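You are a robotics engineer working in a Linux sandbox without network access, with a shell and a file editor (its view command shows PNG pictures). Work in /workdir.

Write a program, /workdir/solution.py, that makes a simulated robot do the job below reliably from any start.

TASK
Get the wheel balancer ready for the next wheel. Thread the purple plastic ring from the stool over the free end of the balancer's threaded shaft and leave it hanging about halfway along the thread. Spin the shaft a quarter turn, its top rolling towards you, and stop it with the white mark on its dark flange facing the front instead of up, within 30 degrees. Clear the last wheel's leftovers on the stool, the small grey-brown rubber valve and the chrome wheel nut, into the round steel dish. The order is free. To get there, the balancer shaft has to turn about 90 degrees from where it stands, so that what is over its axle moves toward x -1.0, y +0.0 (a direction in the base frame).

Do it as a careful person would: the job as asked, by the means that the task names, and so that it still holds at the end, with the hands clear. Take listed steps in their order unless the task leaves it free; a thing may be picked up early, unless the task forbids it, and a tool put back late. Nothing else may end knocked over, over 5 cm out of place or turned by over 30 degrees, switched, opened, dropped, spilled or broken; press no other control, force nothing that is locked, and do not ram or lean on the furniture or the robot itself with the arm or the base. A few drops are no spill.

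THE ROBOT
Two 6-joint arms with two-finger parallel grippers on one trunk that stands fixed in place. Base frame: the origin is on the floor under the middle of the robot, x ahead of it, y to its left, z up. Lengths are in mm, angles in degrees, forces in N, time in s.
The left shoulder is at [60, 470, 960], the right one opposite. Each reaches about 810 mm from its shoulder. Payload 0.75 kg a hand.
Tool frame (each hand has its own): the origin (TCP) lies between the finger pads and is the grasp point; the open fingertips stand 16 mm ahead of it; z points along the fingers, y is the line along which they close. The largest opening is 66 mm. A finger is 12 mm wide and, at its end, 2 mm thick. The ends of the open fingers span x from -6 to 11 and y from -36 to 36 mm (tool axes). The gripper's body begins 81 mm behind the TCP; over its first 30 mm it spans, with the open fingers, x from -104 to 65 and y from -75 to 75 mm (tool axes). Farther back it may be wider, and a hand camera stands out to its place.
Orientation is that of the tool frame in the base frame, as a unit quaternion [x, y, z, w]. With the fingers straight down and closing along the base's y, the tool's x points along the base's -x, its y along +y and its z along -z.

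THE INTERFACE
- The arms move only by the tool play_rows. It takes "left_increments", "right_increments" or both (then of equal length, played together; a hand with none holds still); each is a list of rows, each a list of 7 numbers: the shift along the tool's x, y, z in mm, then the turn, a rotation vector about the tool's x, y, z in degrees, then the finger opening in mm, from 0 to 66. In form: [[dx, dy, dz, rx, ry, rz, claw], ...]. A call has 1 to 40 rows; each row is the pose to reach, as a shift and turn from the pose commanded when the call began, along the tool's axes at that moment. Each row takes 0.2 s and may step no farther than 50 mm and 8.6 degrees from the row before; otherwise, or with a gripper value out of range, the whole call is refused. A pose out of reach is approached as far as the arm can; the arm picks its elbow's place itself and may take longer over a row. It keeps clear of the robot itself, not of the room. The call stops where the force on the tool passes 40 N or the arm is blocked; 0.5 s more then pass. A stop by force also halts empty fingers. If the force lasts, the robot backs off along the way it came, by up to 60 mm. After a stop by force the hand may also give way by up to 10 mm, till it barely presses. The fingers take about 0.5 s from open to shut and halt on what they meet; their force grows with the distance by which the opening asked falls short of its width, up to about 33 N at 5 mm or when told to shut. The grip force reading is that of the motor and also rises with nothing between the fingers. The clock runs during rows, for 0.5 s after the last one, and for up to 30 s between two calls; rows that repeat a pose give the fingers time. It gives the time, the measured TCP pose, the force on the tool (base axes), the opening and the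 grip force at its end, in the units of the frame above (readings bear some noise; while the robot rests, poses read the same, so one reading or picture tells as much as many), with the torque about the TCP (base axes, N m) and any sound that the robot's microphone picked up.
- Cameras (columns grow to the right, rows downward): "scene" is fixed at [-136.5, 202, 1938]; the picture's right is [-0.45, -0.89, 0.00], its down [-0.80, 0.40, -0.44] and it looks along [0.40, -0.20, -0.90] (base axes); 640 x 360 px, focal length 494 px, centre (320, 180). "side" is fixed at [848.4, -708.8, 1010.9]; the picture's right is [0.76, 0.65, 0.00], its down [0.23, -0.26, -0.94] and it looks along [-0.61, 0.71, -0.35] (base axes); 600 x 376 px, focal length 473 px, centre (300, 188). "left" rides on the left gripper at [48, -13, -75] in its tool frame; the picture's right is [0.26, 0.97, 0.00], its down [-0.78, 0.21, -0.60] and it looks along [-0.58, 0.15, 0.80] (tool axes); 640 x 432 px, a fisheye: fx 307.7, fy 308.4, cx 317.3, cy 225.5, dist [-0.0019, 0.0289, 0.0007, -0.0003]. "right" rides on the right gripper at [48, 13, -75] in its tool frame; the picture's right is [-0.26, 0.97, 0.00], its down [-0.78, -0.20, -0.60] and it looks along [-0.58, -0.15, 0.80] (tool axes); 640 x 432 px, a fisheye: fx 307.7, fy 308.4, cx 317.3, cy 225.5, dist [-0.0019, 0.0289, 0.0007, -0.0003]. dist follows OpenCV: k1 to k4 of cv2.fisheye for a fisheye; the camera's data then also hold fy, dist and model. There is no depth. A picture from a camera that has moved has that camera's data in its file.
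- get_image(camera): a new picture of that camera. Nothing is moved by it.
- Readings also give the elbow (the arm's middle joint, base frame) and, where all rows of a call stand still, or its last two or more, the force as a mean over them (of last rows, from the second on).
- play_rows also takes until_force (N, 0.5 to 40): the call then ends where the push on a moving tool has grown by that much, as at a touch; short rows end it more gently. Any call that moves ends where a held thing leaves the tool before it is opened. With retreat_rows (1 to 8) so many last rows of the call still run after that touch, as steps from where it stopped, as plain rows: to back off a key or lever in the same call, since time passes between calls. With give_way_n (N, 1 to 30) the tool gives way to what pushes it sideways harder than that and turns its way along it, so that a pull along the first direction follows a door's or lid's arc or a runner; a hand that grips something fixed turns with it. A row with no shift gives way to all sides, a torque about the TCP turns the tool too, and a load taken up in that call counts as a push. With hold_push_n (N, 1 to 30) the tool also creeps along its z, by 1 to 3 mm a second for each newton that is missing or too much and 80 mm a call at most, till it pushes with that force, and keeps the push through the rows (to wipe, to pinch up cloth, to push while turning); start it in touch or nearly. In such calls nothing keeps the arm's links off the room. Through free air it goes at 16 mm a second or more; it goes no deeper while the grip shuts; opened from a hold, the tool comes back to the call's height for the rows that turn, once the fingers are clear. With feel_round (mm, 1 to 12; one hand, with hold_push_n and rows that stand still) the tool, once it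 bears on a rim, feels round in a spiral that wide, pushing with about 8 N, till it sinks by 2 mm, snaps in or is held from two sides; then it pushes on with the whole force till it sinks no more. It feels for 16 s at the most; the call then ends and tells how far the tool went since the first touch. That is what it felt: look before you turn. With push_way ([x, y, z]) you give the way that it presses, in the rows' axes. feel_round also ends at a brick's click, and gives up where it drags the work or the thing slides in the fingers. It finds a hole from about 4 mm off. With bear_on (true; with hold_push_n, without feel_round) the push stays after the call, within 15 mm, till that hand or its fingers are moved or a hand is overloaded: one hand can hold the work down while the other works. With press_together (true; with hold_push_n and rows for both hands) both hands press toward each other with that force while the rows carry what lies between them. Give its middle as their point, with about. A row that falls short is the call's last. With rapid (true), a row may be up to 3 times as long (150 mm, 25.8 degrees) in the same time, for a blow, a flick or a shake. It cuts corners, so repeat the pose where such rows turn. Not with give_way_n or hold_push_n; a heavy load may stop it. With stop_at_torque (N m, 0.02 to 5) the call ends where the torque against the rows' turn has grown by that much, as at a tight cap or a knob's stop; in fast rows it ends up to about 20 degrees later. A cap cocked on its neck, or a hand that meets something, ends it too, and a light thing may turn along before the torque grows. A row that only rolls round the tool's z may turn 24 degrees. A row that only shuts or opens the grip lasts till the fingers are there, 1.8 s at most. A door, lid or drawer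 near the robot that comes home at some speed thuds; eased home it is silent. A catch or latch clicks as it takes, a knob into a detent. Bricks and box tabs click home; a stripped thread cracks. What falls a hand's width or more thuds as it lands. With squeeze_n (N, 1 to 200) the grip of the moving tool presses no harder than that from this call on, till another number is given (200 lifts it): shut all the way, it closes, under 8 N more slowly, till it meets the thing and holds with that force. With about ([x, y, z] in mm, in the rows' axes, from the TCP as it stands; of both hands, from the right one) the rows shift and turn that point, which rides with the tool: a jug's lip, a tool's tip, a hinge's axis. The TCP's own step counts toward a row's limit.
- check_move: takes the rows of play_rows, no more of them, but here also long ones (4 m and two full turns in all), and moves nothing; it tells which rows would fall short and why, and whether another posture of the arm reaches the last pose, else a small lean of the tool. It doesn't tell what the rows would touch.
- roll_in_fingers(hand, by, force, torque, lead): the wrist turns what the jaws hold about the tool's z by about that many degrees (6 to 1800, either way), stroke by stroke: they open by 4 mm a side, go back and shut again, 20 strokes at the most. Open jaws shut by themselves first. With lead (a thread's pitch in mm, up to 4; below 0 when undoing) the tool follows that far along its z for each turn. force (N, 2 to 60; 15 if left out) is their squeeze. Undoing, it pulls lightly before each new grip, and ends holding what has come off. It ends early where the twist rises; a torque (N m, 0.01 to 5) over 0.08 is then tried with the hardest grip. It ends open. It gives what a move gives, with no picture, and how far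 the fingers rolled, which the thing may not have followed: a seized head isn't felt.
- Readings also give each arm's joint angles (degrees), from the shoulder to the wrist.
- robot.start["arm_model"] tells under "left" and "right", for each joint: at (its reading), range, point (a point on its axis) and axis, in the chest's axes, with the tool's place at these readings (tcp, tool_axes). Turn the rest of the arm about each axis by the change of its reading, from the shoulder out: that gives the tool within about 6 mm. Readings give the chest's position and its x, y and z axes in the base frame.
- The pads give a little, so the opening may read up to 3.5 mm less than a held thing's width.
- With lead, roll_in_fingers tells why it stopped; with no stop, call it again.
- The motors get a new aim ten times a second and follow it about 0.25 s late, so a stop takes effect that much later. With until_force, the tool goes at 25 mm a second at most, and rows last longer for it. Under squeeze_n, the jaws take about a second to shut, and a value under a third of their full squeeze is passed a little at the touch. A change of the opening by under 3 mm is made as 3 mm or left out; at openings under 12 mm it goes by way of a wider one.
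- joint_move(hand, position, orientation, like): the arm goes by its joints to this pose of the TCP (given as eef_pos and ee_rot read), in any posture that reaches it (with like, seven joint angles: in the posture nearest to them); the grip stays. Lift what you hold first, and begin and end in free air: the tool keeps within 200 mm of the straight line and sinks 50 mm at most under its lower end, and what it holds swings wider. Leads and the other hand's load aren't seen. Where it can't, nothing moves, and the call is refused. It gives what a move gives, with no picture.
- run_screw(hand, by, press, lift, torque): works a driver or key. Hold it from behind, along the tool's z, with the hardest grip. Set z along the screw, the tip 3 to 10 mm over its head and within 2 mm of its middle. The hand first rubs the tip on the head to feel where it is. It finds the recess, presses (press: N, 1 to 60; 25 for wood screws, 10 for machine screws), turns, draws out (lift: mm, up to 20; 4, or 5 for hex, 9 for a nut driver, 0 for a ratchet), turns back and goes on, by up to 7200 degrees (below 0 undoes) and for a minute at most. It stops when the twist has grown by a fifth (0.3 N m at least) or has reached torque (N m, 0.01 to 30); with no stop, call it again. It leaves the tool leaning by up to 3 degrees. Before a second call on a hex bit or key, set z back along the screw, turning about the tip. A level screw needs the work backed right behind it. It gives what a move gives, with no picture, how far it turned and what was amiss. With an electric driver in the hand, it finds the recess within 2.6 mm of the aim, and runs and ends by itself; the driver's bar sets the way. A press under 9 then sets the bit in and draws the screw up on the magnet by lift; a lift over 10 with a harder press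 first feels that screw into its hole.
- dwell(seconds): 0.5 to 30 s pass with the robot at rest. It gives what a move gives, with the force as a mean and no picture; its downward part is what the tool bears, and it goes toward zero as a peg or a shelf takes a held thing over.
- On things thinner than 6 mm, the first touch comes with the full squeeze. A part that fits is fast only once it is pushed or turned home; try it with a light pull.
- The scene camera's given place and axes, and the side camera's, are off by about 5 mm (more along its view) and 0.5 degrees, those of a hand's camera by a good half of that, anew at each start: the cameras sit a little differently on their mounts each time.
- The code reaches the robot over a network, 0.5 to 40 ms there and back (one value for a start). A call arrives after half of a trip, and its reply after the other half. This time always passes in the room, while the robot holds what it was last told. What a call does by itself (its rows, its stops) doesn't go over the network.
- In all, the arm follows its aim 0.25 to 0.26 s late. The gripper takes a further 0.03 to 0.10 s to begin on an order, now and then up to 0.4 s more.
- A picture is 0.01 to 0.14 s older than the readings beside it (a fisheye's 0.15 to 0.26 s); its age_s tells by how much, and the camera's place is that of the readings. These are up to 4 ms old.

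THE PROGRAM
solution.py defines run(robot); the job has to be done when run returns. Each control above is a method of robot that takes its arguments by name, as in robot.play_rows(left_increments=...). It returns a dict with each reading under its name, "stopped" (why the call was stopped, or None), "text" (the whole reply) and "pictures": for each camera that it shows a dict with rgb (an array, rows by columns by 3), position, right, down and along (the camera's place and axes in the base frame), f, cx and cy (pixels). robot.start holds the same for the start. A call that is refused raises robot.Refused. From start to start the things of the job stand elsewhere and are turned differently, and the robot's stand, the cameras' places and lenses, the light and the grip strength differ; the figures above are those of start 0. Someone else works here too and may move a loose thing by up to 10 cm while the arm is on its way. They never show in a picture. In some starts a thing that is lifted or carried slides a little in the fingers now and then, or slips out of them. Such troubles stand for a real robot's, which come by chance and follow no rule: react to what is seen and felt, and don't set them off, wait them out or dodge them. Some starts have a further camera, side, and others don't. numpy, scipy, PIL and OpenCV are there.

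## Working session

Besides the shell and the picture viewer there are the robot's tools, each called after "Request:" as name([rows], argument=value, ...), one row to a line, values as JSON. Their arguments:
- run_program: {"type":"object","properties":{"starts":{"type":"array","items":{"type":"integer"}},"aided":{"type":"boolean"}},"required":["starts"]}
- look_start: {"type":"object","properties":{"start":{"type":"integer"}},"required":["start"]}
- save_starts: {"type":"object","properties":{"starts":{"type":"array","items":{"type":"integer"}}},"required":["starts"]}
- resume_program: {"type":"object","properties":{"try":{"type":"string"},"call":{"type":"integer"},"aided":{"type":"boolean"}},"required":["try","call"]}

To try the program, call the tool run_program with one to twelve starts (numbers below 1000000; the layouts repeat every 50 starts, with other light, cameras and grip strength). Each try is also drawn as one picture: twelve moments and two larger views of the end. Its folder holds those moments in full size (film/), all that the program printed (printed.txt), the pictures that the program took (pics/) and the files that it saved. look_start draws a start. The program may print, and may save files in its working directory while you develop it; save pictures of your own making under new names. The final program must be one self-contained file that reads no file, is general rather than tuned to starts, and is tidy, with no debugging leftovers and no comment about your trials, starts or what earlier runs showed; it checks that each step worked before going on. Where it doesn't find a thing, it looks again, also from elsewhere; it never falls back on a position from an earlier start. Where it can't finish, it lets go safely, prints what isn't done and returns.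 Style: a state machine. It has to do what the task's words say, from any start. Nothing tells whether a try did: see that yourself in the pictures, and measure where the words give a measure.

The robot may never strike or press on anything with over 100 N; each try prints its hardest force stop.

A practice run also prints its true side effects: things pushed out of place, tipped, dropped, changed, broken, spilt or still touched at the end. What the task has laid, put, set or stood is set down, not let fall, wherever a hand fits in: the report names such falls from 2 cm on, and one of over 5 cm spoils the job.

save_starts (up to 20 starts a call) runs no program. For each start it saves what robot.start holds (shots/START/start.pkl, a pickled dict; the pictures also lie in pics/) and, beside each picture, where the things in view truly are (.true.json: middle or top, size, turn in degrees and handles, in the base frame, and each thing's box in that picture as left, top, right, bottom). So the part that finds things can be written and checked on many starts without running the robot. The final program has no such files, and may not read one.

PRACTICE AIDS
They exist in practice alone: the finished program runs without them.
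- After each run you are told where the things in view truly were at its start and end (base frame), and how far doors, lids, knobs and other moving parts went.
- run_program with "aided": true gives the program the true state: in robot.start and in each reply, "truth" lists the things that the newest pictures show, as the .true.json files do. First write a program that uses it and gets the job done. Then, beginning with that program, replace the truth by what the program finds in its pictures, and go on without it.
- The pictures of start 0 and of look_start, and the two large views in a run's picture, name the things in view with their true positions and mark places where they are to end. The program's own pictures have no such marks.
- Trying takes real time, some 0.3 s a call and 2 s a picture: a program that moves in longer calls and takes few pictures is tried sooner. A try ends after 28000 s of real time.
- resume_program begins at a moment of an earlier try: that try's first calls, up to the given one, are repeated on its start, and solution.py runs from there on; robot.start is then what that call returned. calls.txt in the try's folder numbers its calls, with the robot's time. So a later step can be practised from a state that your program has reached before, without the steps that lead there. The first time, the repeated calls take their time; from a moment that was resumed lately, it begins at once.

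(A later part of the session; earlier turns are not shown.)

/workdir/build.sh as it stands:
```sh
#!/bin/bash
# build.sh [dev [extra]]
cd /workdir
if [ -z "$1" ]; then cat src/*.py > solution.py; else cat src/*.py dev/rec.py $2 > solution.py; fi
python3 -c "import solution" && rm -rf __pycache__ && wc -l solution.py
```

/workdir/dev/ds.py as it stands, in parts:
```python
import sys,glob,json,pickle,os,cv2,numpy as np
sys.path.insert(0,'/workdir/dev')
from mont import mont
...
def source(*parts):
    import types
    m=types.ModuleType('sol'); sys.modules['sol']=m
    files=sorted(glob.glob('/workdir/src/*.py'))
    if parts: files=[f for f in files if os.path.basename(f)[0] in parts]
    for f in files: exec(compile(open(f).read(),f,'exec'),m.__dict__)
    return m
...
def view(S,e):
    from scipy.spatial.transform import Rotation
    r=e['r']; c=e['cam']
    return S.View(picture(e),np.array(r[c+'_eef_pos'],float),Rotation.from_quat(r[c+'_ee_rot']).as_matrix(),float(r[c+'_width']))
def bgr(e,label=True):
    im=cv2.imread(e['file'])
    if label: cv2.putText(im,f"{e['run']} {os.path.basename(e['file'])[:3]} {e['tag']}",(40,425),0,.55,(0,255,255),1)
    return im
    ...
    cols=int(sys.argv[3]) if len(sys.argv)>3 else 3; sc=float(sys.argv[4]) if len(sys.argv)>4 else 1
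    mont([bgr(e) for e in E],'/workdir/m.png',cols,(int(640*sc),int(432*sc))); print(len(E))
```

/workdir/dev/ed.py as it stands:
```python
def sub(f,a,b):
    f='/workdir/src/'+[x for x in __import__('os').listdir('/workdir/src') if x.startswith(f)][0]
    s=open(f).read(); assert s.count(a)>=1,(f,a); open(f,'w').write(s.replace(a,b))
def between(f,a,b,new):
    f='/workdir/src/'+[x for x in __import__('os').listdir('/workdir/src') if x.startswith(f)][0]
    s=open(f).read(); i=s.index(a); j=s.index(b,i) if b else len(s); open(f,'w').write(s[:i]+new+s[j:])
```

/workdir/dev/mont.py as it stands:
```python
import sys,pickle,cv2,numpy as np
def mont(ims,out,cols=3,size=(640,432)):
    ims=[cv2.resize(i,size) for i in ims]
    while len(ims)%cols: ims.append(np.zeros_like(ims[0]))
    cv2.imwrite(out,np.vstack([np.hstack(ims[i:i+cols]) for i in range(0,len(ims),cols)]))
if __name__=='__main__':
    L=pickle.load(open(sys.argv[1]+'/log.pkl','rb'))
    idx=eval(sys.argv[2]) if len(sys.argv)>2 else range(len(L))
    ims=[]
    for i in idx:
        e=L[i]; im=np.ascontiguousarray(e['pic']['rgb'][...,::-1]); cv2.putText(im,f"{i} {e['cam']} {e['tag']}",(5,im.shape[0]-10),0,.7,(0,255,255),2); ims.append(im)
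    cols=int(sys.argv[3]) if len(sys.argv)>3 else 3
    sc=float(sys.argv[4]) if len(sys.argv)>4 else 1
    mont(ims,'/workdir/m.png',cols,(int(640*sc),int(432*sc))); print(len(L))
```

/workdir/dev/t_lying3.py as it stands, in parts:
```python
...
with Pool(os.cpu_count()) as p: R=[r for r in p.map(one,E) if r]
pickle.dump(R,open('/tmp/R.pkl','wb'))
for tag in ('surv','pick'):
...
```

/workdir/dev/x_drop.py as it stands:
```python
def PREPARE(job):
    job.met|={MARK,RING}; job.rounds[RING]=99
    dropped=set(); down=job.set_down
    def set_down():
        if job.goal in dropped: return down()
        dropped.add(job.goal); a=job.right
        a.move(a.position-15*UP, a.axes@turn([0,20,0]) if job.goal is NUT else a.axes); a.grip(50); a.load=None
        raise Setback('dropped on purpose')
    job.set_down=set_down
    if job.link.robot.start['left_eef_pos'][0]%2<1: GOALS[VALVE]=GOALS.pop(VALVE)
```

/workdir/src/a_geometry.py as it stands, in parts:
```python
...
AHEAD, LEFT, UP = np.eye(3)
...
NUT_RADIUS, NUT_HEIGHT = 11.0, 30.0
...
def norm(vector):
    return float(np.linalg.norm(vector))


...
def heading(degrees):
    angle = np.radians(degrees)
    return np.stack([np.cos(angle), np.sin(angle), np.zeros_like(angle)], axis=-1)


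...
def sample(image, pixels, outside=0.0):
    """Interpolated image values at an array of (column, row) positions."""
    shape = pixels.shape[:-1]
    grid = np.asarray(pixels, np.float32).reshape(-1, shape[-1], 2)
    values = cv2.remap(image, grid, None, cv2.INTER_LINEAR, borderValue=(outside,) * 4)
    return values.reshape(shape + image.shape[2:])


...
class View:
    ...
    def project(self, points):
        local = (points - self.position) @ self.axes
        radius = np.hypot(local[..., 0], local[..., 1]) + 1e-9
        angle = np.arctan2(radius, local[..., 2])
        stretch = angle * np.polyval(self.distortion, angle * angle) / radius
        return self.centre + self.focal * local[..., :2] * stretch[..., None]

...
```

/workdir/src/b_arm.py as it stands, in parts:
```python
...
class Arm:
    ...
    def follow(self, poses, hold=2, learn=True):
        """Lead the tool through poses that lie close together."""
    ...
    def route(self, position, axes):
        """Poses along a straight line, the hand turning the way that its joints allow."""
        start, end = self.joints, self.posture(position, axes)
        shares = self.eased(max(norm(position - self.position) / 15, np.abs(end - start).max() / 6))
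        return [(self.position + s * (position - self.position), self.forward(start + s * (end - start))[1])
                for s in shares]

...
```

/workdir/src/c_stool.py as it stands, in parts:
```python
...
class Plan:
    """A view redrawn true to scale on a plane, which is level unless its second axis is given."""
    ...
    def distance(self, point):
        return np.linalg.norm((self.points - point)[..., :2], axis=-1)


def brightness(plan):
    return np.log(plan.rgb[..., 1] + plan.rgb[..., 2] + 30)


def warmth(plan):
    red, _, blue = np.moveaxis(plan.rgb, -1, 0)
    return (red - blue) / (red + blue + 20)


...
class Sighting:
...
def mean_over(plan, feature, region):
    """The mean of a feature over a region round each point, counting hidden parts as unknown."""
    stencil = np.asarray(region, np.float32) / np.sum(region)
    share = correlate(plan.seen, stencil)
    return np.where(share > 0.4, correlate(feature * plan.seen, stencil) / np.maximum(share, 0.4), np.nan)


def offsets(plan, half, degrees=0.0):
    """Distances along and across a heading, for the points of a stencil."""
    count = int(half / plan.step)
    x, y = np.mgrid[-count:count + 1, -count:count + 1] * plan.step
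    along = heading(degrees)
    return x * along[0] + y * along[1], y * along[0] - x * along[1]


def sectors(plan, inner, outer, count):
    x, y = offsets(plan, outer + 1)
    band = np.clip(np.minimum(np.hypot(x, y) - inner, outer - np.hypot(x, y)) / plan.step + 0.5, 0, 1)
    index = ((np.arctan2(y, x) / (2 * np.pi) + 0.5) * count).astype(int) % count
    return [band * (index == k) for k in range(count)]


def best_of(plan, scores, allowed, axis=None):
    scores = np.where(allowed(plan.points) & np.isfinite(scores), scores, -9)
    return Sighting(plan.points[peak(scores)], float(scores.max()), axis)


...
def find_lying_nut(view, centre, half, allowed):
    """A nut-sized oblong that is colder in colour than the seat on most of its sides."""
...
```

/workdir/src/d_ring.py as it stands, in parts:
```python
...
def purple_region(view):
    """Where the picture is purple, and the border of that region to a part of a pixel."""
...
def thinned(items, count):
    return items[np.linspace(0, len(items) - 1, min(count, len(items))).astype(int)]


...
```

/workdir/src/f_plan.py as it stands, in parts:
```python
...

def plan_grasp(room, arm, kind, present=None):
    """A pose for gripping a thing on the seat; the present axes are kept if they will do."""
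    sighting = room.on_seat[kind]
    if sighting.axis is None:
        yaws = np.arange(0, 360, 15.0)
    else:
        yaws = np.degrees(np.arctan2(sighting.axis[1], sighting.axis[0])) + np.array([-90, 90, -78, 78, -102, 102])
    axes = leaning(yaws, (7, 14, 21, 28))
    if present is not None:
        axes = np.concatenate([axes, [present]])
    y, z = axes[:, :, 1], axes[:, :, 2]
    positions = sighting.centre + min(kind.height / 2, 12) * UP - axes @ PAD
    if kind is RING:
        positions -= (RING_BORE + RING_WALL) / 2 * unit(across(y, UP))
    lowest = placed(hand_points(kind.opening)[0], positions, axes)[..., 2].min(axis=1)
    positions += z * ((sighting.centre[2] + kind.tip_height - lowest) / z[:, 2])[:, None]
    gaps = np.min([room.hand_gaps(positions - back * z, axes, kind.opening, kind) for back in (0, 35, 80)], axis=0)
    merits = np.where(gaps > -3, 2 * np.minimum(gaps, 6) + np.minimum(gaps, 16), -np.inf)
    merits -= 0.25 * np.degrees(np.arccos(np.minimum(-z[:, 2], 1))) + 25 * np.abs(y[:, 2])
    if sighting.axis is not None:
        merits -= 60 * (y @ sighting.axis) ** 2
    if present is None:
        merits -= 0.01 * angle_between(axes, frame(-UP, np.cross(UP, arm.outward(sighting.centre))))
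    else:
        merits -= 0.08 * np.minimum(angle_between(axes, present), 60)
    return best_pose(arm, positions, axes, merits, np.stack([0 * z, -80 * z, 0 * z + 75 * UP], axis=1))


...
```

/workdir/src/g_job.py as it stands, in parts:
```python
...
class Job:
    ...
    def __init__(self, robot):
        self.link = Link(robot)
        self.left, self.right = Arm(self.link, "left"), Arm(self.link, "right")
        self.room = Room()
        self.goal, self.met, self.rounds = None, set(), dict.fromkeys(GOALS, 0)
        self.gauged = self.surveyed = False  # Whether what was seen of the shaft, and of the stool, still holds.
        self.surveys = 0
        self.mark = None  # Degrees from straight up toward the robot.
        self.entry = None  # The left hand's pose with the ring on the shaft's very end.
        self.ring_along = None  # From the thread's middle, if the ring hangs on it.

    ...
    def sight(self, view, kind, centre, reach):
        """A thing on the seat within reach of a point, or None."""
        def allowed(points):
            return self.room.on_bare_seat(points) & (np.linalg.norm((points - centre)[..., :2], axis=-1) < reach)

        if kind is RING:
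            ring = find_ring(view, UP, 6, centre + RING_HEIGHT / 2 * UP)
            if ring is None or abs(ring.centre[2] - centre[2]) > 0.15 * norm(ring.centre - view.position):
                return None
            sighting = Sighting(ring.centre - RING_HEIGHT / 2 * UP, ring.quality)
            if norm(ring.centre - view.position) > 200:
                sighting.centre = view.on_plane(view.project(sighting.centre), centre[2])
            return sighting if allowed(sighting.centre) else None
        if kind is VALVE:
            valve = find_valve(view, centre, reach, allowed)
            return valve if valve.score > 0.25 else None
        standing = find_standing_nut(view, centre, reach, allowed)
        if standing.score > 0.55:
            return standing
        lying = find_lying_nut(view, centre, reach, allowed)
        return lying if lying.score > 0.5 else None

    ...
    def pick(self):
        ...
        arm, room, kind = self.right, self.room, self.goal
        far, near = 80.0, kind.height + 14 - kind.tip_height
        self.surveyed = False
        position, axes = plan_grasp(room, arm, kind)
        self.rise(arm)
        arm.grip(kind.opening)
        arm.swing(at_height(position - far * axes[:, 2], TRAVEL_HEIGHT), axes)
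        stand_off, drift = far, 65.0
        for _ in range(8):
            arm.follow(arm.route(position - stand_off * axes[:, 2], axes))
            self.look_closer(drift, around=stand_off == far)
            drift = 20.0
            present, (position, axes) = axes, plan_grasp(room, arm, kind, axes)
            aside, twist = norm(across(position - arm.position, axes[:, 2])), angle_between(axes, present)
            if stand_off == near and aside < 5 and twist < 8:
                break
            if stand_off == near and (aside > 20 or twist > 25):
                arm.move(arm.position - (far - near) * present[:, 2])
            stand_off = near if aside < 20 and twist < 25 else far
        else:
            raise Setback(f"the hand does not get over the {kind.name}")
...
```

```bash
cd /workdir && cat > dev/t_lying4.py <<'EOF'
import sys; sys.path.insert(0,'/workdir/dev')
from ds import *
S=source()
R=pickle.load(open('/tmp/R.pkl','rb'))
Q=[r for r in R if eval(sys.argv[1])]
print(len(Q)); ims=[]
for r in S.thinned(np.array(Q),int(sys.argv[2])):
    e=r['e']; v=view(S,e); v.position+=v.tool_axes@e['mount']; im=bgr(e,False)
    u=v.project(r['c']+[0,0,11]); cv2.circle(im,tuple(int(x) for x in u),22,(0,255,0),1)
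    x,y=np.clip(u.astype(int),[110,110],[530,322]); im=im[y-110:y+110,x-110:x+110].copy()
    cv2.putText(im,f"{r['run'][1:3]}_{r['run'][9:]} {r['f']} {r['score']:.2f} {r['st']:.2f} {r['kind'][0]}",(2,12),0,.42,(0,255,255),1); ims.append(im)
mont(ims,'/workdir/m.png',8,(220,220))
EOF
python3 dev/t_lying4.py "(r['err']>25 and r['score']>0.06 and r['st']<.55) or (r['kind']=='lying' and r['err']<25 and r['score']<0.065) or (r['kind']!='standing' and r['st']>.5) or (r['kind']=='standing' and r['st']<.55)" 48
```

```text
55
```

View /workdir/m.png

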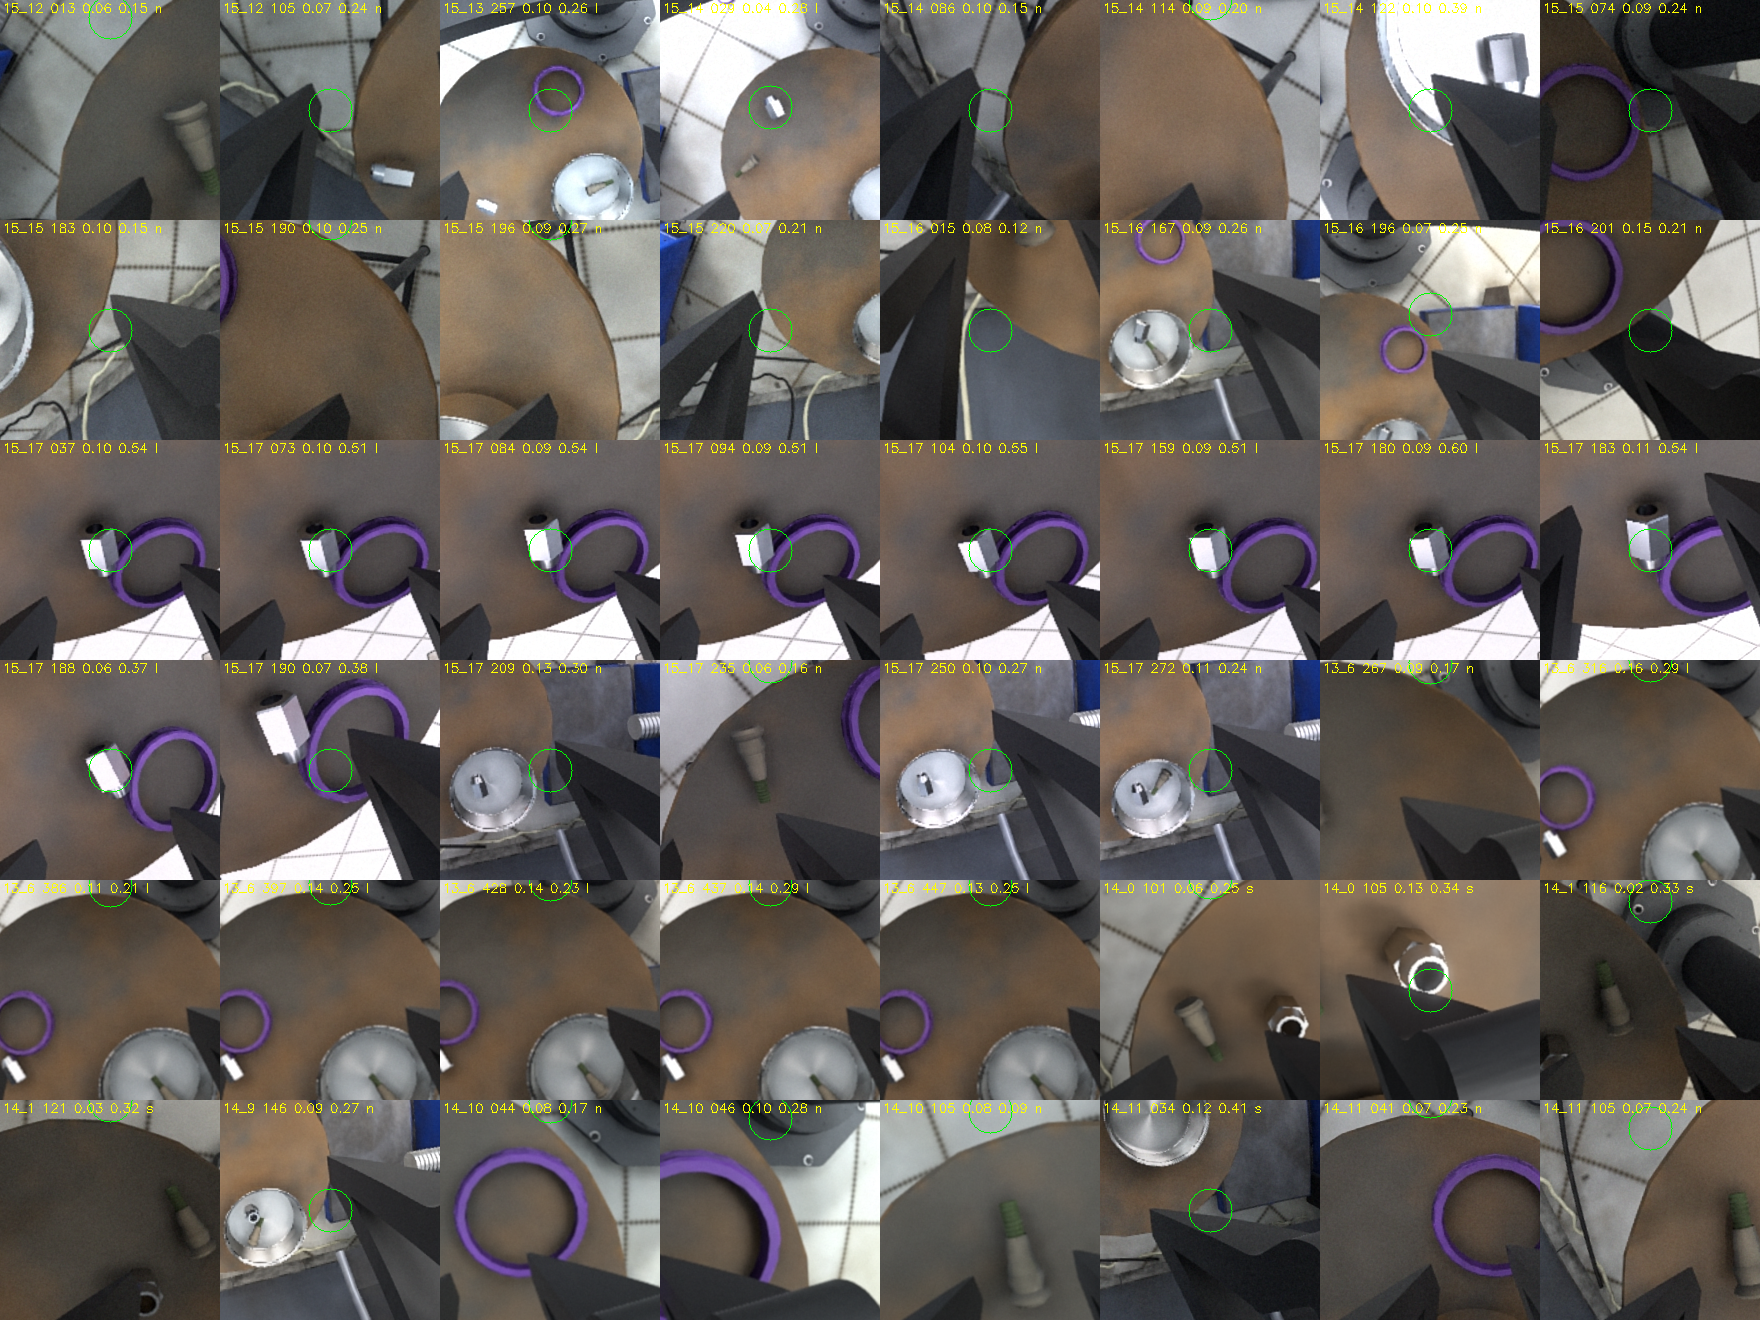

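```bash
cd /workdir && cat > /tmp/e.py <<'EOF'
import sys; sys.path.insert(0,'/workdir/dev')
from ed import *
between('c','def find_lying_nut','def find_valve','''def find_lying_nut(view, centre, half, allowed):
    """A nut-sized oblong that is colder in colour, or brighter, than the seat on most of its sides."""
    ring = cv2.dilate(purple_region(view)[0].astype(np.float32), np.ones((7, 7)))

    def seat_likeness(plan):
        light = brightness(plan)
        likeness = np.clip(warmth(plan), -0.05, 0.12) - 0.06 * np.maximum(light - np.median(light) - 0.2, 0)
        return np.where(sample(ring, plan.pixels) > 0, np.percentile(likeness, 60), likeness)

    plan = Plan(view, centre + NUT_RADIUS * UP, half + 25, 1.0)
    likeness = seat_likeness(plan)
    core = np.max([mean_over(plan, likeness, part) for part in sectors(plan, -1, 8, 3)], axis=0)
    arcs = np.nan_to_num([mean_over(plan, likeness, arc) for arc in sectors(plan, 17, 23, 10)], nan=-1.0)
    spot = best_of(plan, np.sort(arcs, axis=0)[2] - core - np.maximum(core, 0), allowed)
    plan = Plan(view, spot.centre, 40, 0.7)
    near, likeness = plan.distance(spot.centre), seat_likeness(plan)
    chrome = np.clip((np.median(likeness[near < 7]) - likeness) / max(spot.score, 0.03) + 1.2, 0, 1)
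    slant, sightings = (spot.centre - view.position) / (view.position - spot.centre)[2], []
    for degrees in np.arange(0.0, 180, 6):
        (along, side), axis = offsets(plan, 30, degrees), heading(degrees)
        beyond = np.maximum(np.abs(along) - NUT_HEIGHT / 2 - 3 * abs(slant @ axis),
                            np.abs(side) - 0.9 * NUT_RADIUS * norm(np.cross(slant, axis)))
        scores = mean_over(plan, chrome, beyond < 0) - mean_over(plan, chrome, (beyond > 0) & (beyond < 6))
        sightings.append(best_of(plan, scores, lambda p: near < 10, axis))
    nut = max(sightings, key=lambda sighting: sighting.score)
    return Sighting(nut.centre - NUT_RADIUS * UP, spot.score, nut.axis)


''')
EOF
python3 /tmp/e.py; python3 dev/t_lying3.py '015_*,013_start6,014_*'; python3 dev/t_lying4.py "(r['err']>25 and r['score']>0.045 and r['st']<.55) or (r['kind']=='lying' and (r['err']>25 or r['score']<0.075))" 32
```

```text
set()
surv lying hit (64, array([ 4.4,  9. , 14.2, 15.7, 16.9])) valve (0, '') other (15, array([2.3, 2.4, 2.9, 3.5, 3.6])) standing score [17.1 19.7 24.8 30.5 40.9]
surv standing hit (49, array([ 2. ,  3.7,  7.1, 12.4, 13.1])) valve (0, '') other (14, array([1.6, 2.3, 3.2, 6.1, 8.5])) standing score [ 27.2  68.9  99.6 141.  186.9]
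surv none hit (0, '') valve (0, '') other (31, array([1.3, 1.7, 2.5, 3.6, 4.4])) standing score [18.9 22.7 26.8 32.5 36.5]
pick lying hit (100, array([ 2.8,  8.7, 16.2, 18.6, 22. ])) valve (0, '') other (6, array([1.2, 1.2, 1.8, 2.3, 2.4])) standing score [ 9.7 17.  28.2 43.3 59.7]
pick standing hit (36, array([-6.2, -0.4,  3.1,  7.3, 12.8])) valve (0, '') other (17, array([-4. ,  0.2,  0.8,  3.1,  3.8])) standing score [ 24.5  90.8 121.6 155.6 178.9]
pick none hit (2, array([ 1.3,  2.5,  7. , 11.4, 12.6])) valve (7, array([-7. , -6.5,  1.1,  2.1,  2.3])) other (162, array([-11.9,  -7. ,   0.6,   2.8,   8.4])) standing score [ 5.4 11.8 19.6 27.5 96.3]
('015_start12', 27.0) [119, 119, 126, 119, 119, 119, 119, 119, 119, 114, 119, 119, 119, 119, 114, 119, 119, 119, 119, 119, 119, 119, 119, 119]
('015_start13', -43.0) [48, 54, 54, 48, 54, 48, 54, 48, 54, 48, 54, 54, 54, 48, 48, 54, 48, 54, 48, 54, 54, 54, 48, 54, 48, 54, 48, 48, 48, 54, 54, 54, 48, 54, 54, 54, 48, 54, 54, 54, 48, 54, 54, 54, 42, 48, 54, 54, 48, 48, 48, 54, 54, 48]
('015_start14', 101.0) [12, 12, 12]
('015_start16', 13.0) [96, 102, 96]
('015_start16', -13.0) [72, 78, 78]
('015_start16', -158.0) [102, 108, 108]
('015_start17', 81.0) [168, 162, 168, 168, 174, 168, 168, 138, 168, 144, 168, 156, 168, 156, 162, 168, 168, 156, 156, 168, 162, 162, 144, 168, 168, 150, 162, 144, 162, 168, 168, 144, 168, 150, 162]
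('013_start6', 107.0) [12, 12, 6, 42, 18, 12, 6, 12, 12, 18, 24, 12, 6, 18, 18, 12, 12, 12, 24, 6, 12, 12, 12, 18, 6, 12, 12, 6, 12, 12, 18, 29, 6, 18, 12, 12, 12, 0, 12]
31
```

View /workdir/m.png

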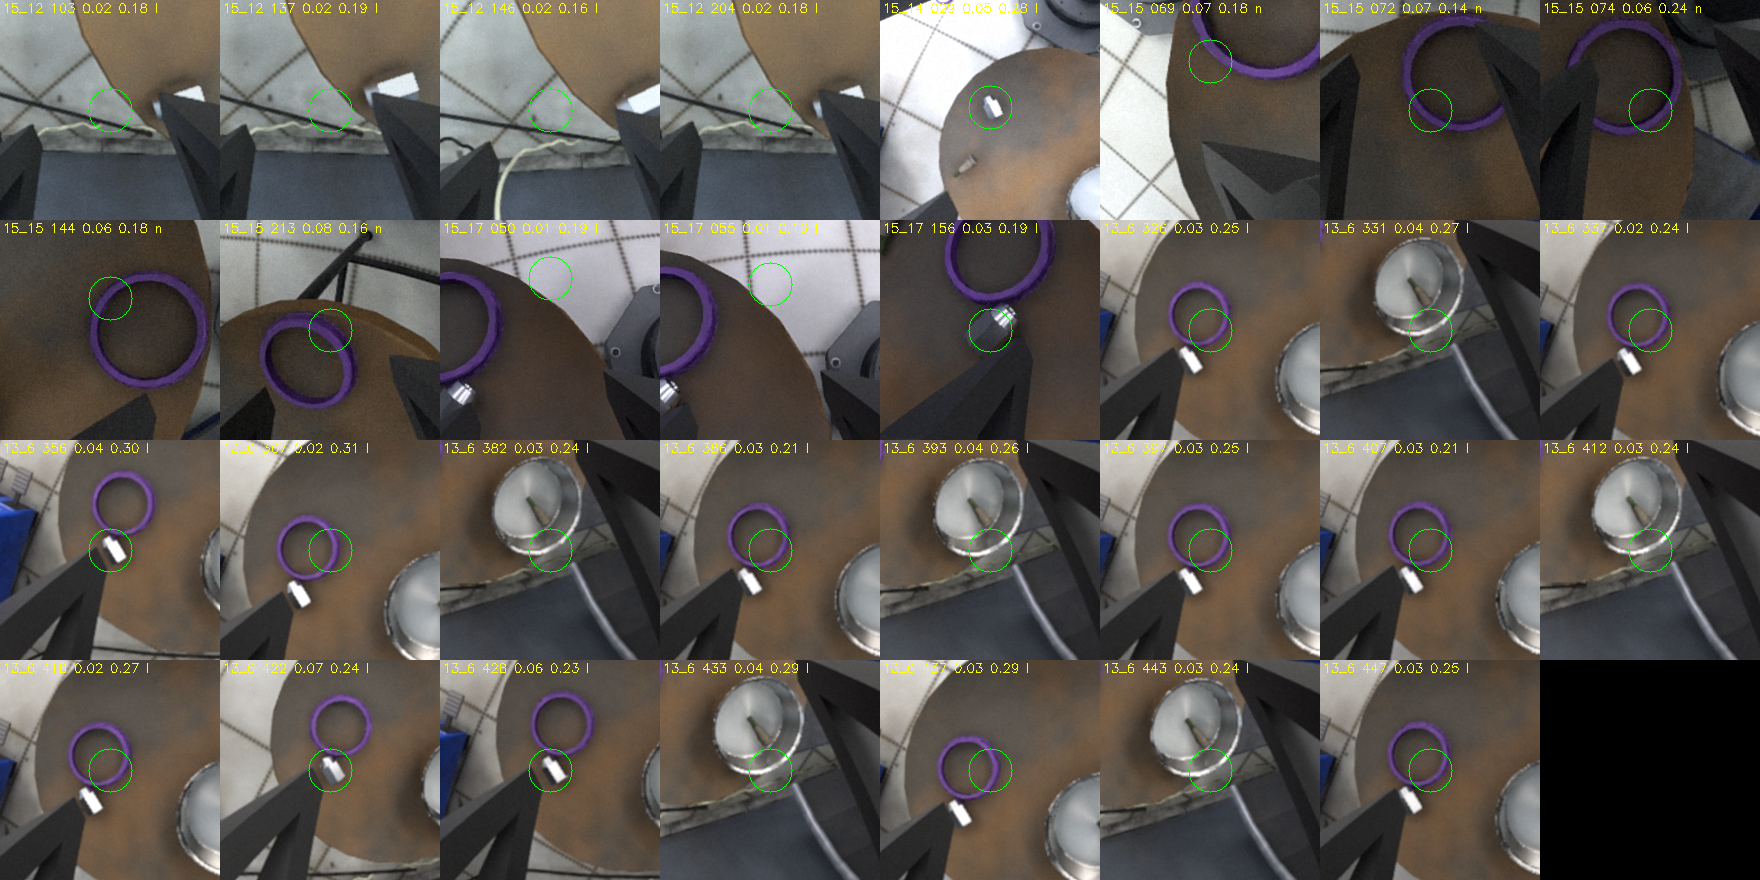

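```bash
cd /workdir && cat > /tmp/e.py <<'EOF'
import sys; sys.path.insert(0,'/workdir/dev')
from ed import *
sub('c','''        light = brightness(plan)
        likeness = np.clip(warmth(plan), -0.05, 0.12) - 0.06 * np.maximum(light - np.median(light) - 0.2, 0)
        return np.where(sample(ring, plan.pixels) > 0, np.percentile(likeness, 60), likeness)
''','''        light = brightness(plan)
        glare = np.maximum(light - np.median(light[plan.seen & allowed(plan.points)].tolist() or [0]) - 0.2, 0)
        return np.where(sample(ring, plan.pixels) > 0, 0.12, np.clip(warmth(plan), -0.05, 0.12) - 0.06 * glare)
''')
sub('g','lying.score > 0.5','lying.score > 0.05')
EOF
python3 /tmp/e.py; python3 dev/t_lying3.py '015_*,013_start6,014_*,011_*'; python3 dev/t_lying4.py "(r['err']>25 and r['score']>0.04 and r['st']<.55) or (r['kind']=='lying' and (r['err']<25 and r['score']<0.075))" 32
```

```text
set()
surv lying hit (64, array([ 4. , 11.5, 15.7, 16.2, 17.2])) valve (0, '') other (15, array([1.9, 2. , 2.4, 3.6, 3.6])) standing score [17.1 19.7 24.8 30.5 40.9]
surv standing hit (49, array([ 1.8,  3.8,  7. , 12.5, 12.9])) valve (0, '') other (14, array([1.6, 2.1, 3.1, 4.2, 7.7])) standing score [ 27.2  68.9  99.6 141.  186.9]
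surv none hit (0, '') valve (0, '') other (31, array([1.4, 1.7, 2.6, 3.6, 4.4])) standing score [18.9 22.7 26.8 32.5 36.5]
pick lying hit (100, array([ 1.2, 10.6, 16.1, 18.4, 21. ])) valve (0, '') other (6, array([1.2, 1.2, 1.6, 1.9, 2. ])) standing score [ 9.7 17.  28.2 43.3 59.7]
pick standing hit (34, array([-6.6, -0.7,  2.7,  7. , 12.7])) valve (0, '') other (19, array([-2.7,  0. ,  0.6,  2.7,  3.2])) standing score [ 24.5  90.8 121.6 155.6 178.9]
pick none hit (2, array([ 1.2,  2.3,  6.9, 11.4, 12.6])) valve (5, array([-3.1, -1.5,  0.9,  2. ,  2.3])) other (164, array([-11.9,  -7. ,   0.3,   2.1,   3.4])) standing score [ 5.4 11.8 19.6 27.5 96.3]
('015_start12', 27.0) [119, 119, 126, 119, 119, 119, 119, 119, 119, 114, 119, 119, 119, 119, 114, 119, 119, 119, 119, 119, 119, 119, 119, 119]
('015_start13', -43.0) [48, 54, 54, 54, 54, 48, 54, 48, 54, 48, 54, 54, 54, 48, 54, 54, 48, 54, 48, 54, 54, 54, 48, 54, 48, 54, 48, 48, 48, 54, 54, 54, 48, 54, 54, 54, 48, 54, 48, 54, 48, 54, 54, 54, 42, 48, 54, 48, 48, 48, 48, 54, 54, 48]
('015_start14', 101.0) [12, 12, 12]
('015_start16', 13.0) [96, 102, 96]
('015_start16', -13.0) [72, 78, 78]
('015_start16', -158.0) [102, 108, 108]
('015_start17', 81.0) [138, 162, 144, 168, 168, 168, 162, 138, 144, 144, 150, 144, 144, 150, 156, 144, 132, 144, 144, 156, 132, 144, 144, 168, 168, 150, 162, 144, 144, 132, 144, 144, 162, 150, 150]
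('013_start6', 107.0) [12, 12, 6, 42, 18, 12, 6, 12, 12, 18, 24, 12, 6, 18, 12, 12, 12, 12, 18, 6, 12, 12, 12, 18, 6, 12, 12, 6, 12, 12, 18, 24, 6, 24, 12, 12, 12, 0, 12]
5
```

View /workdir/m.png

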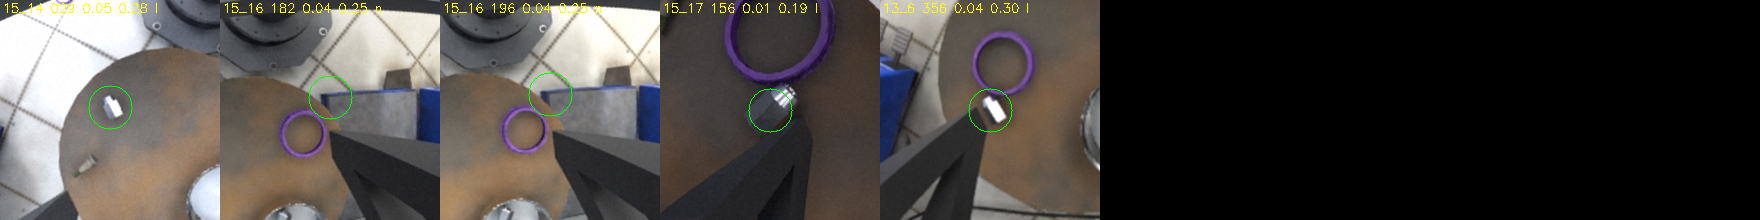

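```bash
cd /workdir && cat > /tmp/e.py <<'EOF'
import sys; sys.path.insert(0,'/workdir/dev')
from ed import *
sub('g','standing.score > 0.55','standing.score > 0.6')
sub('f','''def plan_grasp(room, arm, kind, present=None):
    """A pose for gripping a thing on the seat; the present axes are kept if they will do."""''','''def plan_grasp(room, arm, kind, present=None, inertia=0.0):
    """A pose for gripping a thing on the seat; turning from the present axes costs `inertia` a degree."""''')
sub('f','merits -= 0.08 * np.minimum','merits -= inertia * np.minimum')
sub('g','''        for _ in range(8):
            arm.follow(arm.route(position - stand_off''','''        for look in range(1, 9):
            arm.follow(arm.route(position - stand_off''')
sub('g','plan_grasp(room, arm, kind, axes)','plan_grasp(room, arm, kind, axes, 0.08 * look * look)')
sub('g','''        self.surveyed = False
        if left.opening''','''        self.surveyed = False
        self.surveys += 1
        if left.opening''')
EOF
python3 /tmp/e.py; ./build.sh dev dev/x_drop.py
```

```text
1614 solution.py
```

Request:
run_program(starts=[12,13,17,18,19,20], aided=true)

```text
start 12: the program ran to its end; ended at 138 s after 85 calls; force stops 0; side effects: none; picture: runs/016_start12/film.png
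truly, at the start (base frame, mm): purple hub ring middle [415.0, -151.0, 640.0], turned 100.0 degrees; balancer shaft thread top [520.0, 240.0, 718.0], turned 0.0 degrees; balancer shaft middle [520.0, 384.0, 700.0], turned to 0.0 degrees (shut 0.0, open 360.0); perished snap-in valve middle [428.0, -234.0, 644.0], turned 108.0 degrees; top dish top [570.0, -105.0, 649.0], turned -83.0 degrees; chrome wheel nut middle [590.0, -202.0, 650.0], turned 25.0 degrees; steel parts dish middle [570.0, -105.0, 660.0], turned -83.0 degrees; balancer hood middle [816.0, 351.0, 844.0], turned to 72.0 degrees (shut 0.0, open 72.0); workshop stool middle [500.0, -150.0, 318.0], turned -90.0 degrees
truly, at the end (base frame, mm): purple hub ring middle [415.0, -151.0, 640.0], turned 100.0 degrees; balancer shaft thread top [520.0, 240.0, 718.0], turned 0.0 degrees; balancer shaft middle [520.0, 384.0, 700.0], turned to 0.0 degrees (shut 0.0, open 360.0); perished snap-in valve middle [576.0, -85.0, 658.0], turned 87.0 degrees; top dish top [570.0, -105.0, 649.0], turned -83.0 degrees; chrome wheel nut middle [572.0, -120.0, 659.0], turned -33.0 degrees
truly, parts that move: balancer shaft turns from 0 (shut) to 360 (open) degrees: 0 at the start, 0 to 0 on the way, 0 at the end; balancer hood turns from 0 (shut) to 72 (open) degrees: 72 at the start, 72 to 72 on the way, 72 at the end
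Setback in SET_DOWN: dropped on purpose
Setback in SET_DOWN: dropped on purpose
Not done: the ring does not hang halfway along the thread.

start 13: the program ran to its end; ended at 192 s after 125 calls; force stops 0; side effects: none; picture: runs/016_start13/film.png
truly, at the start (base frame, mm): purple hub ring middle [261.0, -246.0, 640.0], turned -32.0 degrees; balancer shaft thread top [370.0, 90.0, 718.0], turned 0.0 degrees; balancer shaft middle [370.0, 234.0, 700.0], turned to 0.0 degrees (shut 0.0, open 360.0); perished snap-in valve middle [340.0, -356.0, 644.0], turned -179.0 degrees; top dish top [409.0, -238.0, 649.0], turned -77.0 degrees; chrome wheel nut middle [440.0, -371.0, 650.0], turned 22.0 degrees; steel parts dish middle [409.0, -238.0, 660.0], turned -77.0 degrees; balancer hood middle [666.0, 201.0, 844.0], turned to 72.0 degrees (shut 0.0, open 72.0)
truly, at the end (base frame, mm): purple hub ring middle [261.0, -246.0, 640.0], turned -32.0 degrees; balancer shaft thread top [370.0, 90.0, 718.0], turned 0.0 degrees; balancer shaft middle [370.0, 234.0, 700.0], turned to 0.0 degrees (shut 0.0, open 360.0); perished snap-in valve middle [410.0, -217.0, 658.0], turned -176.0 degrees; top dish top [409.0, -238.0, 649.0], turned -77.0 degrees; chrome wheel nut middle [395.0, -257.0, 659.0], turned 145.0 degrees; steel parts dish middle [409.0, -238.0, 660.0], turned -77.0 degrees; balancer hood middle [666.0, 201.0, 844.0], turned to 72.0 degrees (shut 0.0, open 72.0); workshop stool middle [350.0, -300.0, 318.0], turned -90.0 degrees
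truly, parts that move: balancer shaft turns from 0 (shut) to 360 (open) degrees: 0 at the start, 0 to 0 on the way, 0 at the end; balancer hood turns from 0 (shut) to 72 (open) degrees: 72 at the start, 72 to 72 on the way, 72 at the end
Setback in SET_DOWN: dropped on purpose
Setback in PICK: the valve is no longer where it was seen
Setback in SET_DOWN: dropped on purpose
Setback in PICK: the wheel nut is no longer where it was seen
Setback in PICK: the right hand finds no pose with room for it
Not done: the ring does not hang halfway along the thread.

start 17: the program ran to its end; ended at 140 s after 88 calls; force stops 0; side effects: none; picture: runs/016_start17/film.png
truly, at the start (base frame, mm): purple hub ring middle [285.0, -321.0, 640.0], turned -176.0 degrees; balancer shaft thread top [420.0, 90.0, 718.0], turned 0.0 degrees; balancer shaft middle [420.0, 234.0, 700.0], turned to 0.0 degrees (shut 0.0, open 360.0); perished snap-in valve middle [319.0, -408.0, 644.0], turned 110.0 degrees; top dish top [481.0, -248.0, 649.0], turned -6.0 degrees; chrome wheel nut middle [386.0, -302.0, 650.0], turned 73.0 degrees; steel parts dish middle [481.0, -248.0, 660.0], turned -6.0 degrees; balancer hood middle [716.0, 201.0, 844.0], turned to 72.0 degrees (shut 0.0, open 72.0); workshop stool middle [400.0, -300.0, 318.0], turned -90.0 degrees
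truly, at the end (base frame, mm): purple hub ring middle [285.0, -321.0, 640.0], turned -176.0 degrees; balancer shaft thread top [420.0, 90.0, 718.0], turned 0.0 degrees; balancer shaft middle [420.0, 234.0, 700.0], turned to 0.0 degrees (shut 0.0, open 360.0); perished snap-in valve middle [490.0, -229.0, 658.0], turned 152.0 degrees; top dish top [481.0, -248.0, 649.0], turned -6.0 degrees; chrome wheel nut middle [468.0, -264.0, 659.0], turned 70.0 degrees; steel parts dish middle [481.0, -248.0, 660.0], turned -6.0 degrees; distance gauge arm middle [457.0, 542.0, 802.0], slid to -0.0 (shut 0.0, open 190.0); balancer hood middle [716.0, 201.0, 844.0], turned to 72.0 degrees (shut 0.0, open 72.0); workshop stool middle [400.0, -300.0, 318.0], turned -90.0 degrees
truly, parts that move: balancer shaft turns from 0 (shut) to 360 (open) degrees: 0 at the start, 0 to 0 on the way, 0 at the end; balancer hood turns from 0 (shut) to 72 (open) degrees: 72 at the start, 72 to 72 on the way, 72 at the end; distance gauge arm slides from 0 (shut) to 190 (open) mm: -0 at the start, -0 to -0 on the way, -0 at the end
Setback in SET_DOWN: dropped on purpose
Setback in SET_DOWN: dropped on purpose
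Not done: the ring does not hang halfway along the thread.

start 18: the program ran to its end; ended at 149 s after 96 calls; force stops 0; side effects: none; picture: runs/016_start18/film.png
truly, at the start (base frame, mm): purple hub ring middle [320.0, -248.0, 640.0], turned 83.0 degrees; balancer shaft thread top [420.0, 90.0, 718.0], turned 0.0 degrees; balancer shaft middle [420.0, 234.0, 700.0], turned to 0.0 degrees (shut 0.0, open 360.0); perished snap-in valve middle [333.0, -338.0, 644.0], turned 47.0 degrees; top dish top [475.0, -256.0, 649.0], turned -25.0 degrees; chrome wheel nut middle [462.0, -379.0, 650.0], turned 138.0 degrees; balancer hood middle [716.0, 201.0, 844.0], turned to 72.0 degrees (shut 0.0, open 72.0); steel parts dish middle [475.0, -256.0, 660.0], turned -25.0 degrees
truly, at the end (base frame, mm): purple hub ring middle [320.0, -248.0, 640.0], turned 83.0 degrees; balancer shaft thread top [420.0, 90.0, 718.0], turned 0.0 degrees; balancer shaft middle [420.0, 234.0, 700.0], turned to 0.0 degrees (shut 0.0, open 360.0); perished snap-in valve middle [480.0, -238.0, 654.0], turned 164.0 degrees; top dish top [475.0, -256.0, 649.0], turned -25.0 degrees; chrome wheel nut middle [462.0, -272.0, 659.0], turned 138.0 degrees; steel parts dish middle [475.0, -256.0, 660.0], turned -25.0 degrees; distance gauge arm middle [457.0, 542.0, 802.0], slid to -0.0 (shut 0.0, open 190.0); balancer hood middle [716.0, 201.0, 844.0], turned to 72.0 degrees (shut 0.0, open 72.0); workshop stool middle [400.0, -300.0, 318.0], turned -90.0 degrees
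truly, parts that move: balancer shaft turns from 0 (shut) to 360 (open) degrees: 0 at the start, 0 to 0 on the way, 0 at the end; balancer hood turns from 0 (shut) to 72 (open) degrees: 72 at the start, 72 to 72 on the way, 72 at the end; distance gauge arm slides from 0 (shut) to 190 (open) mm: -0 at the start, -0 to -0 on the way, -0 at the end
Setback in SET_DOWN: dropped on purpose
Setback in SET_DOWN: dropped on purpose
Not done: the ring does not hang halfway along the thread.

start 19: the program ran to its end; ended at 173 s after 107 calls; force stops 0; side effects: none; picture: runs/016_start19/film.png
truly, at the start (base frame, mm): purple hub ring middle [333.0, -96.0, 640.0], turned 6.0 degrees; balancer shaft thread top [420.0, 190.0, 718.0], turned 0.0 degrees; balancer shaft middle [420.0, 334.0, 700.0], turned to 0.0 degrees (shut 0.0, open 360.0); perished snap-in valve middle [353.0, -188.0, 644.0], turned -179.0 degrees; top dish top [498.0, -203.0, 649.0], turned 87.0 degrees; chrome wheel nut middle [308.0, -225.0, 650.0], turned 96.0 degrees; steel parts dish middle [498.0, -203.0, 660.0], turned 87.0 degrees; balancer hood middle [716.0, 301.0, 844.0], turned to 72.0 degrees (shut 0.0, open 72.0); workshop stool middle [400.0, -200.0, 318.0], turned -90.0 degrees
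truly, at the end (base frame, mm): purple hub ring middle [333.0, -96.0, 640.0], turned 6.0 degrees; balancer shaft thread top [420.0, 190.0, 718.0], turned 0.0 degrees; balancer shaft middle [420.0, 334.0, 700.0], turned to 0.0 degrees (shut 0.0, open 360.0); perished snap-in valve middle [494.0, -219.0, 658.0], turned 180.0 degrees; top dish top [498.0, -203.0, 649.0], turned 87.0 degrees; chrome wheel nut middle [497.0, -175.0, 659.0], turned 6.0 degrees; steel parts dish middle [498.0, -203.0, 660.0], turned 87.0 degrees; balancer hood middle [716.0, 301.0, 844.0], turned to 72.0 degrees (shut 0.0, open 72.0)
truly, parts that move: balancer shaft turns from 0 (shut) to 360 (open) degrees: 0 at the start, 0 to 0 on the way, 0 at the end; balancer hood turns from 0 (shut) to 72 (open) degrees: 72 at the start, 72 to 72 on the way, 72 at the end
Setback in SET_DOWN: dropped on purpose
Setback in PICK: stopped in row 6 (right hand): the held thing left the tool; the commanded pose is now the measured one
Setback in SET_DOWN: dropped on purpose
Not done: the ring does not hang halfway along the thread.

start 20: the program ran to its end; ended at 139 s after 91 calls; force stops 0; side effects: none; picture: runs/016_start20/film.png
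truly, at the start (base frame, mm): purple hub ring middle [316.0, -191.0, 640.0], turned -80.0 degrees; balancer shaft thread top [420.0, 140.0, 718.0], turned 0.0 degrees; balancer shaft middle [420.0, 284.0, 700.0], turned to 0.0 degrees (shut 0.0, open 360.0); perished snap-in valve middle [458.0, -351.0, 644.0], turned 162.0 degrees; top dish top [492.0, -234.0, 649.0], turned -168.0 degrees; chrome wheel nut middle [365.0, -266.0, 650.0], turned -2.0 degrees; steel parts dish middle [492.0, -234.0, 660.0], turned -168.0 degrees
truly, at the end (base frame, mm): purple hub ring middle [316.0, -191.0, 640.0], turned -80.0 degrees; balancer shaft thread top [420.0, 140.0, 718.0], turned 0.0 degrees; balancer shaft middle [420.0, 284.0, 700.0], turned to 0.0 degrees (shut 0.0, open 360.0); perished snap-in valve middle [494.0, -216.0, 658.0], turned -180.0 degrees; top dish top [492.0, -234.0, 649.0], turned -168.0 degrees; chrome wheel nut middle [480.0, -255.0, 659.0], turned -5.0 degrees; steel parts dish middle [492.0, -234.0, 660.0], turned -168.0 degrees; balancer hood middle [716.0, 251.0, 844.0], turned to 72.0 degrees (shut 0.0, open 72.0); workshop stool middle [400.0, -250.0, 318.0], turned -90.0 degrees
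truly, parts that move: balancer shaft turns from 0 (shut) to 360 (open) degrees: 0 at the start, 0 to 0 on the way, 0 at the end; balancer hood turns from 0 (shut) to 72 (open) degrees: 72 at the start, 72 to 72 on the way, 72 at the end; distance gauge arm slides from 0 (shut) to 190 (open) mm: -0 at the start, -0 to -0 on the way, -0 at the end
Setback in SET_DOWN: dropped on purpose
Setback in SET_DOWN: dropped on purpose
Not done: the ring does not hang halfway along the thread.
```

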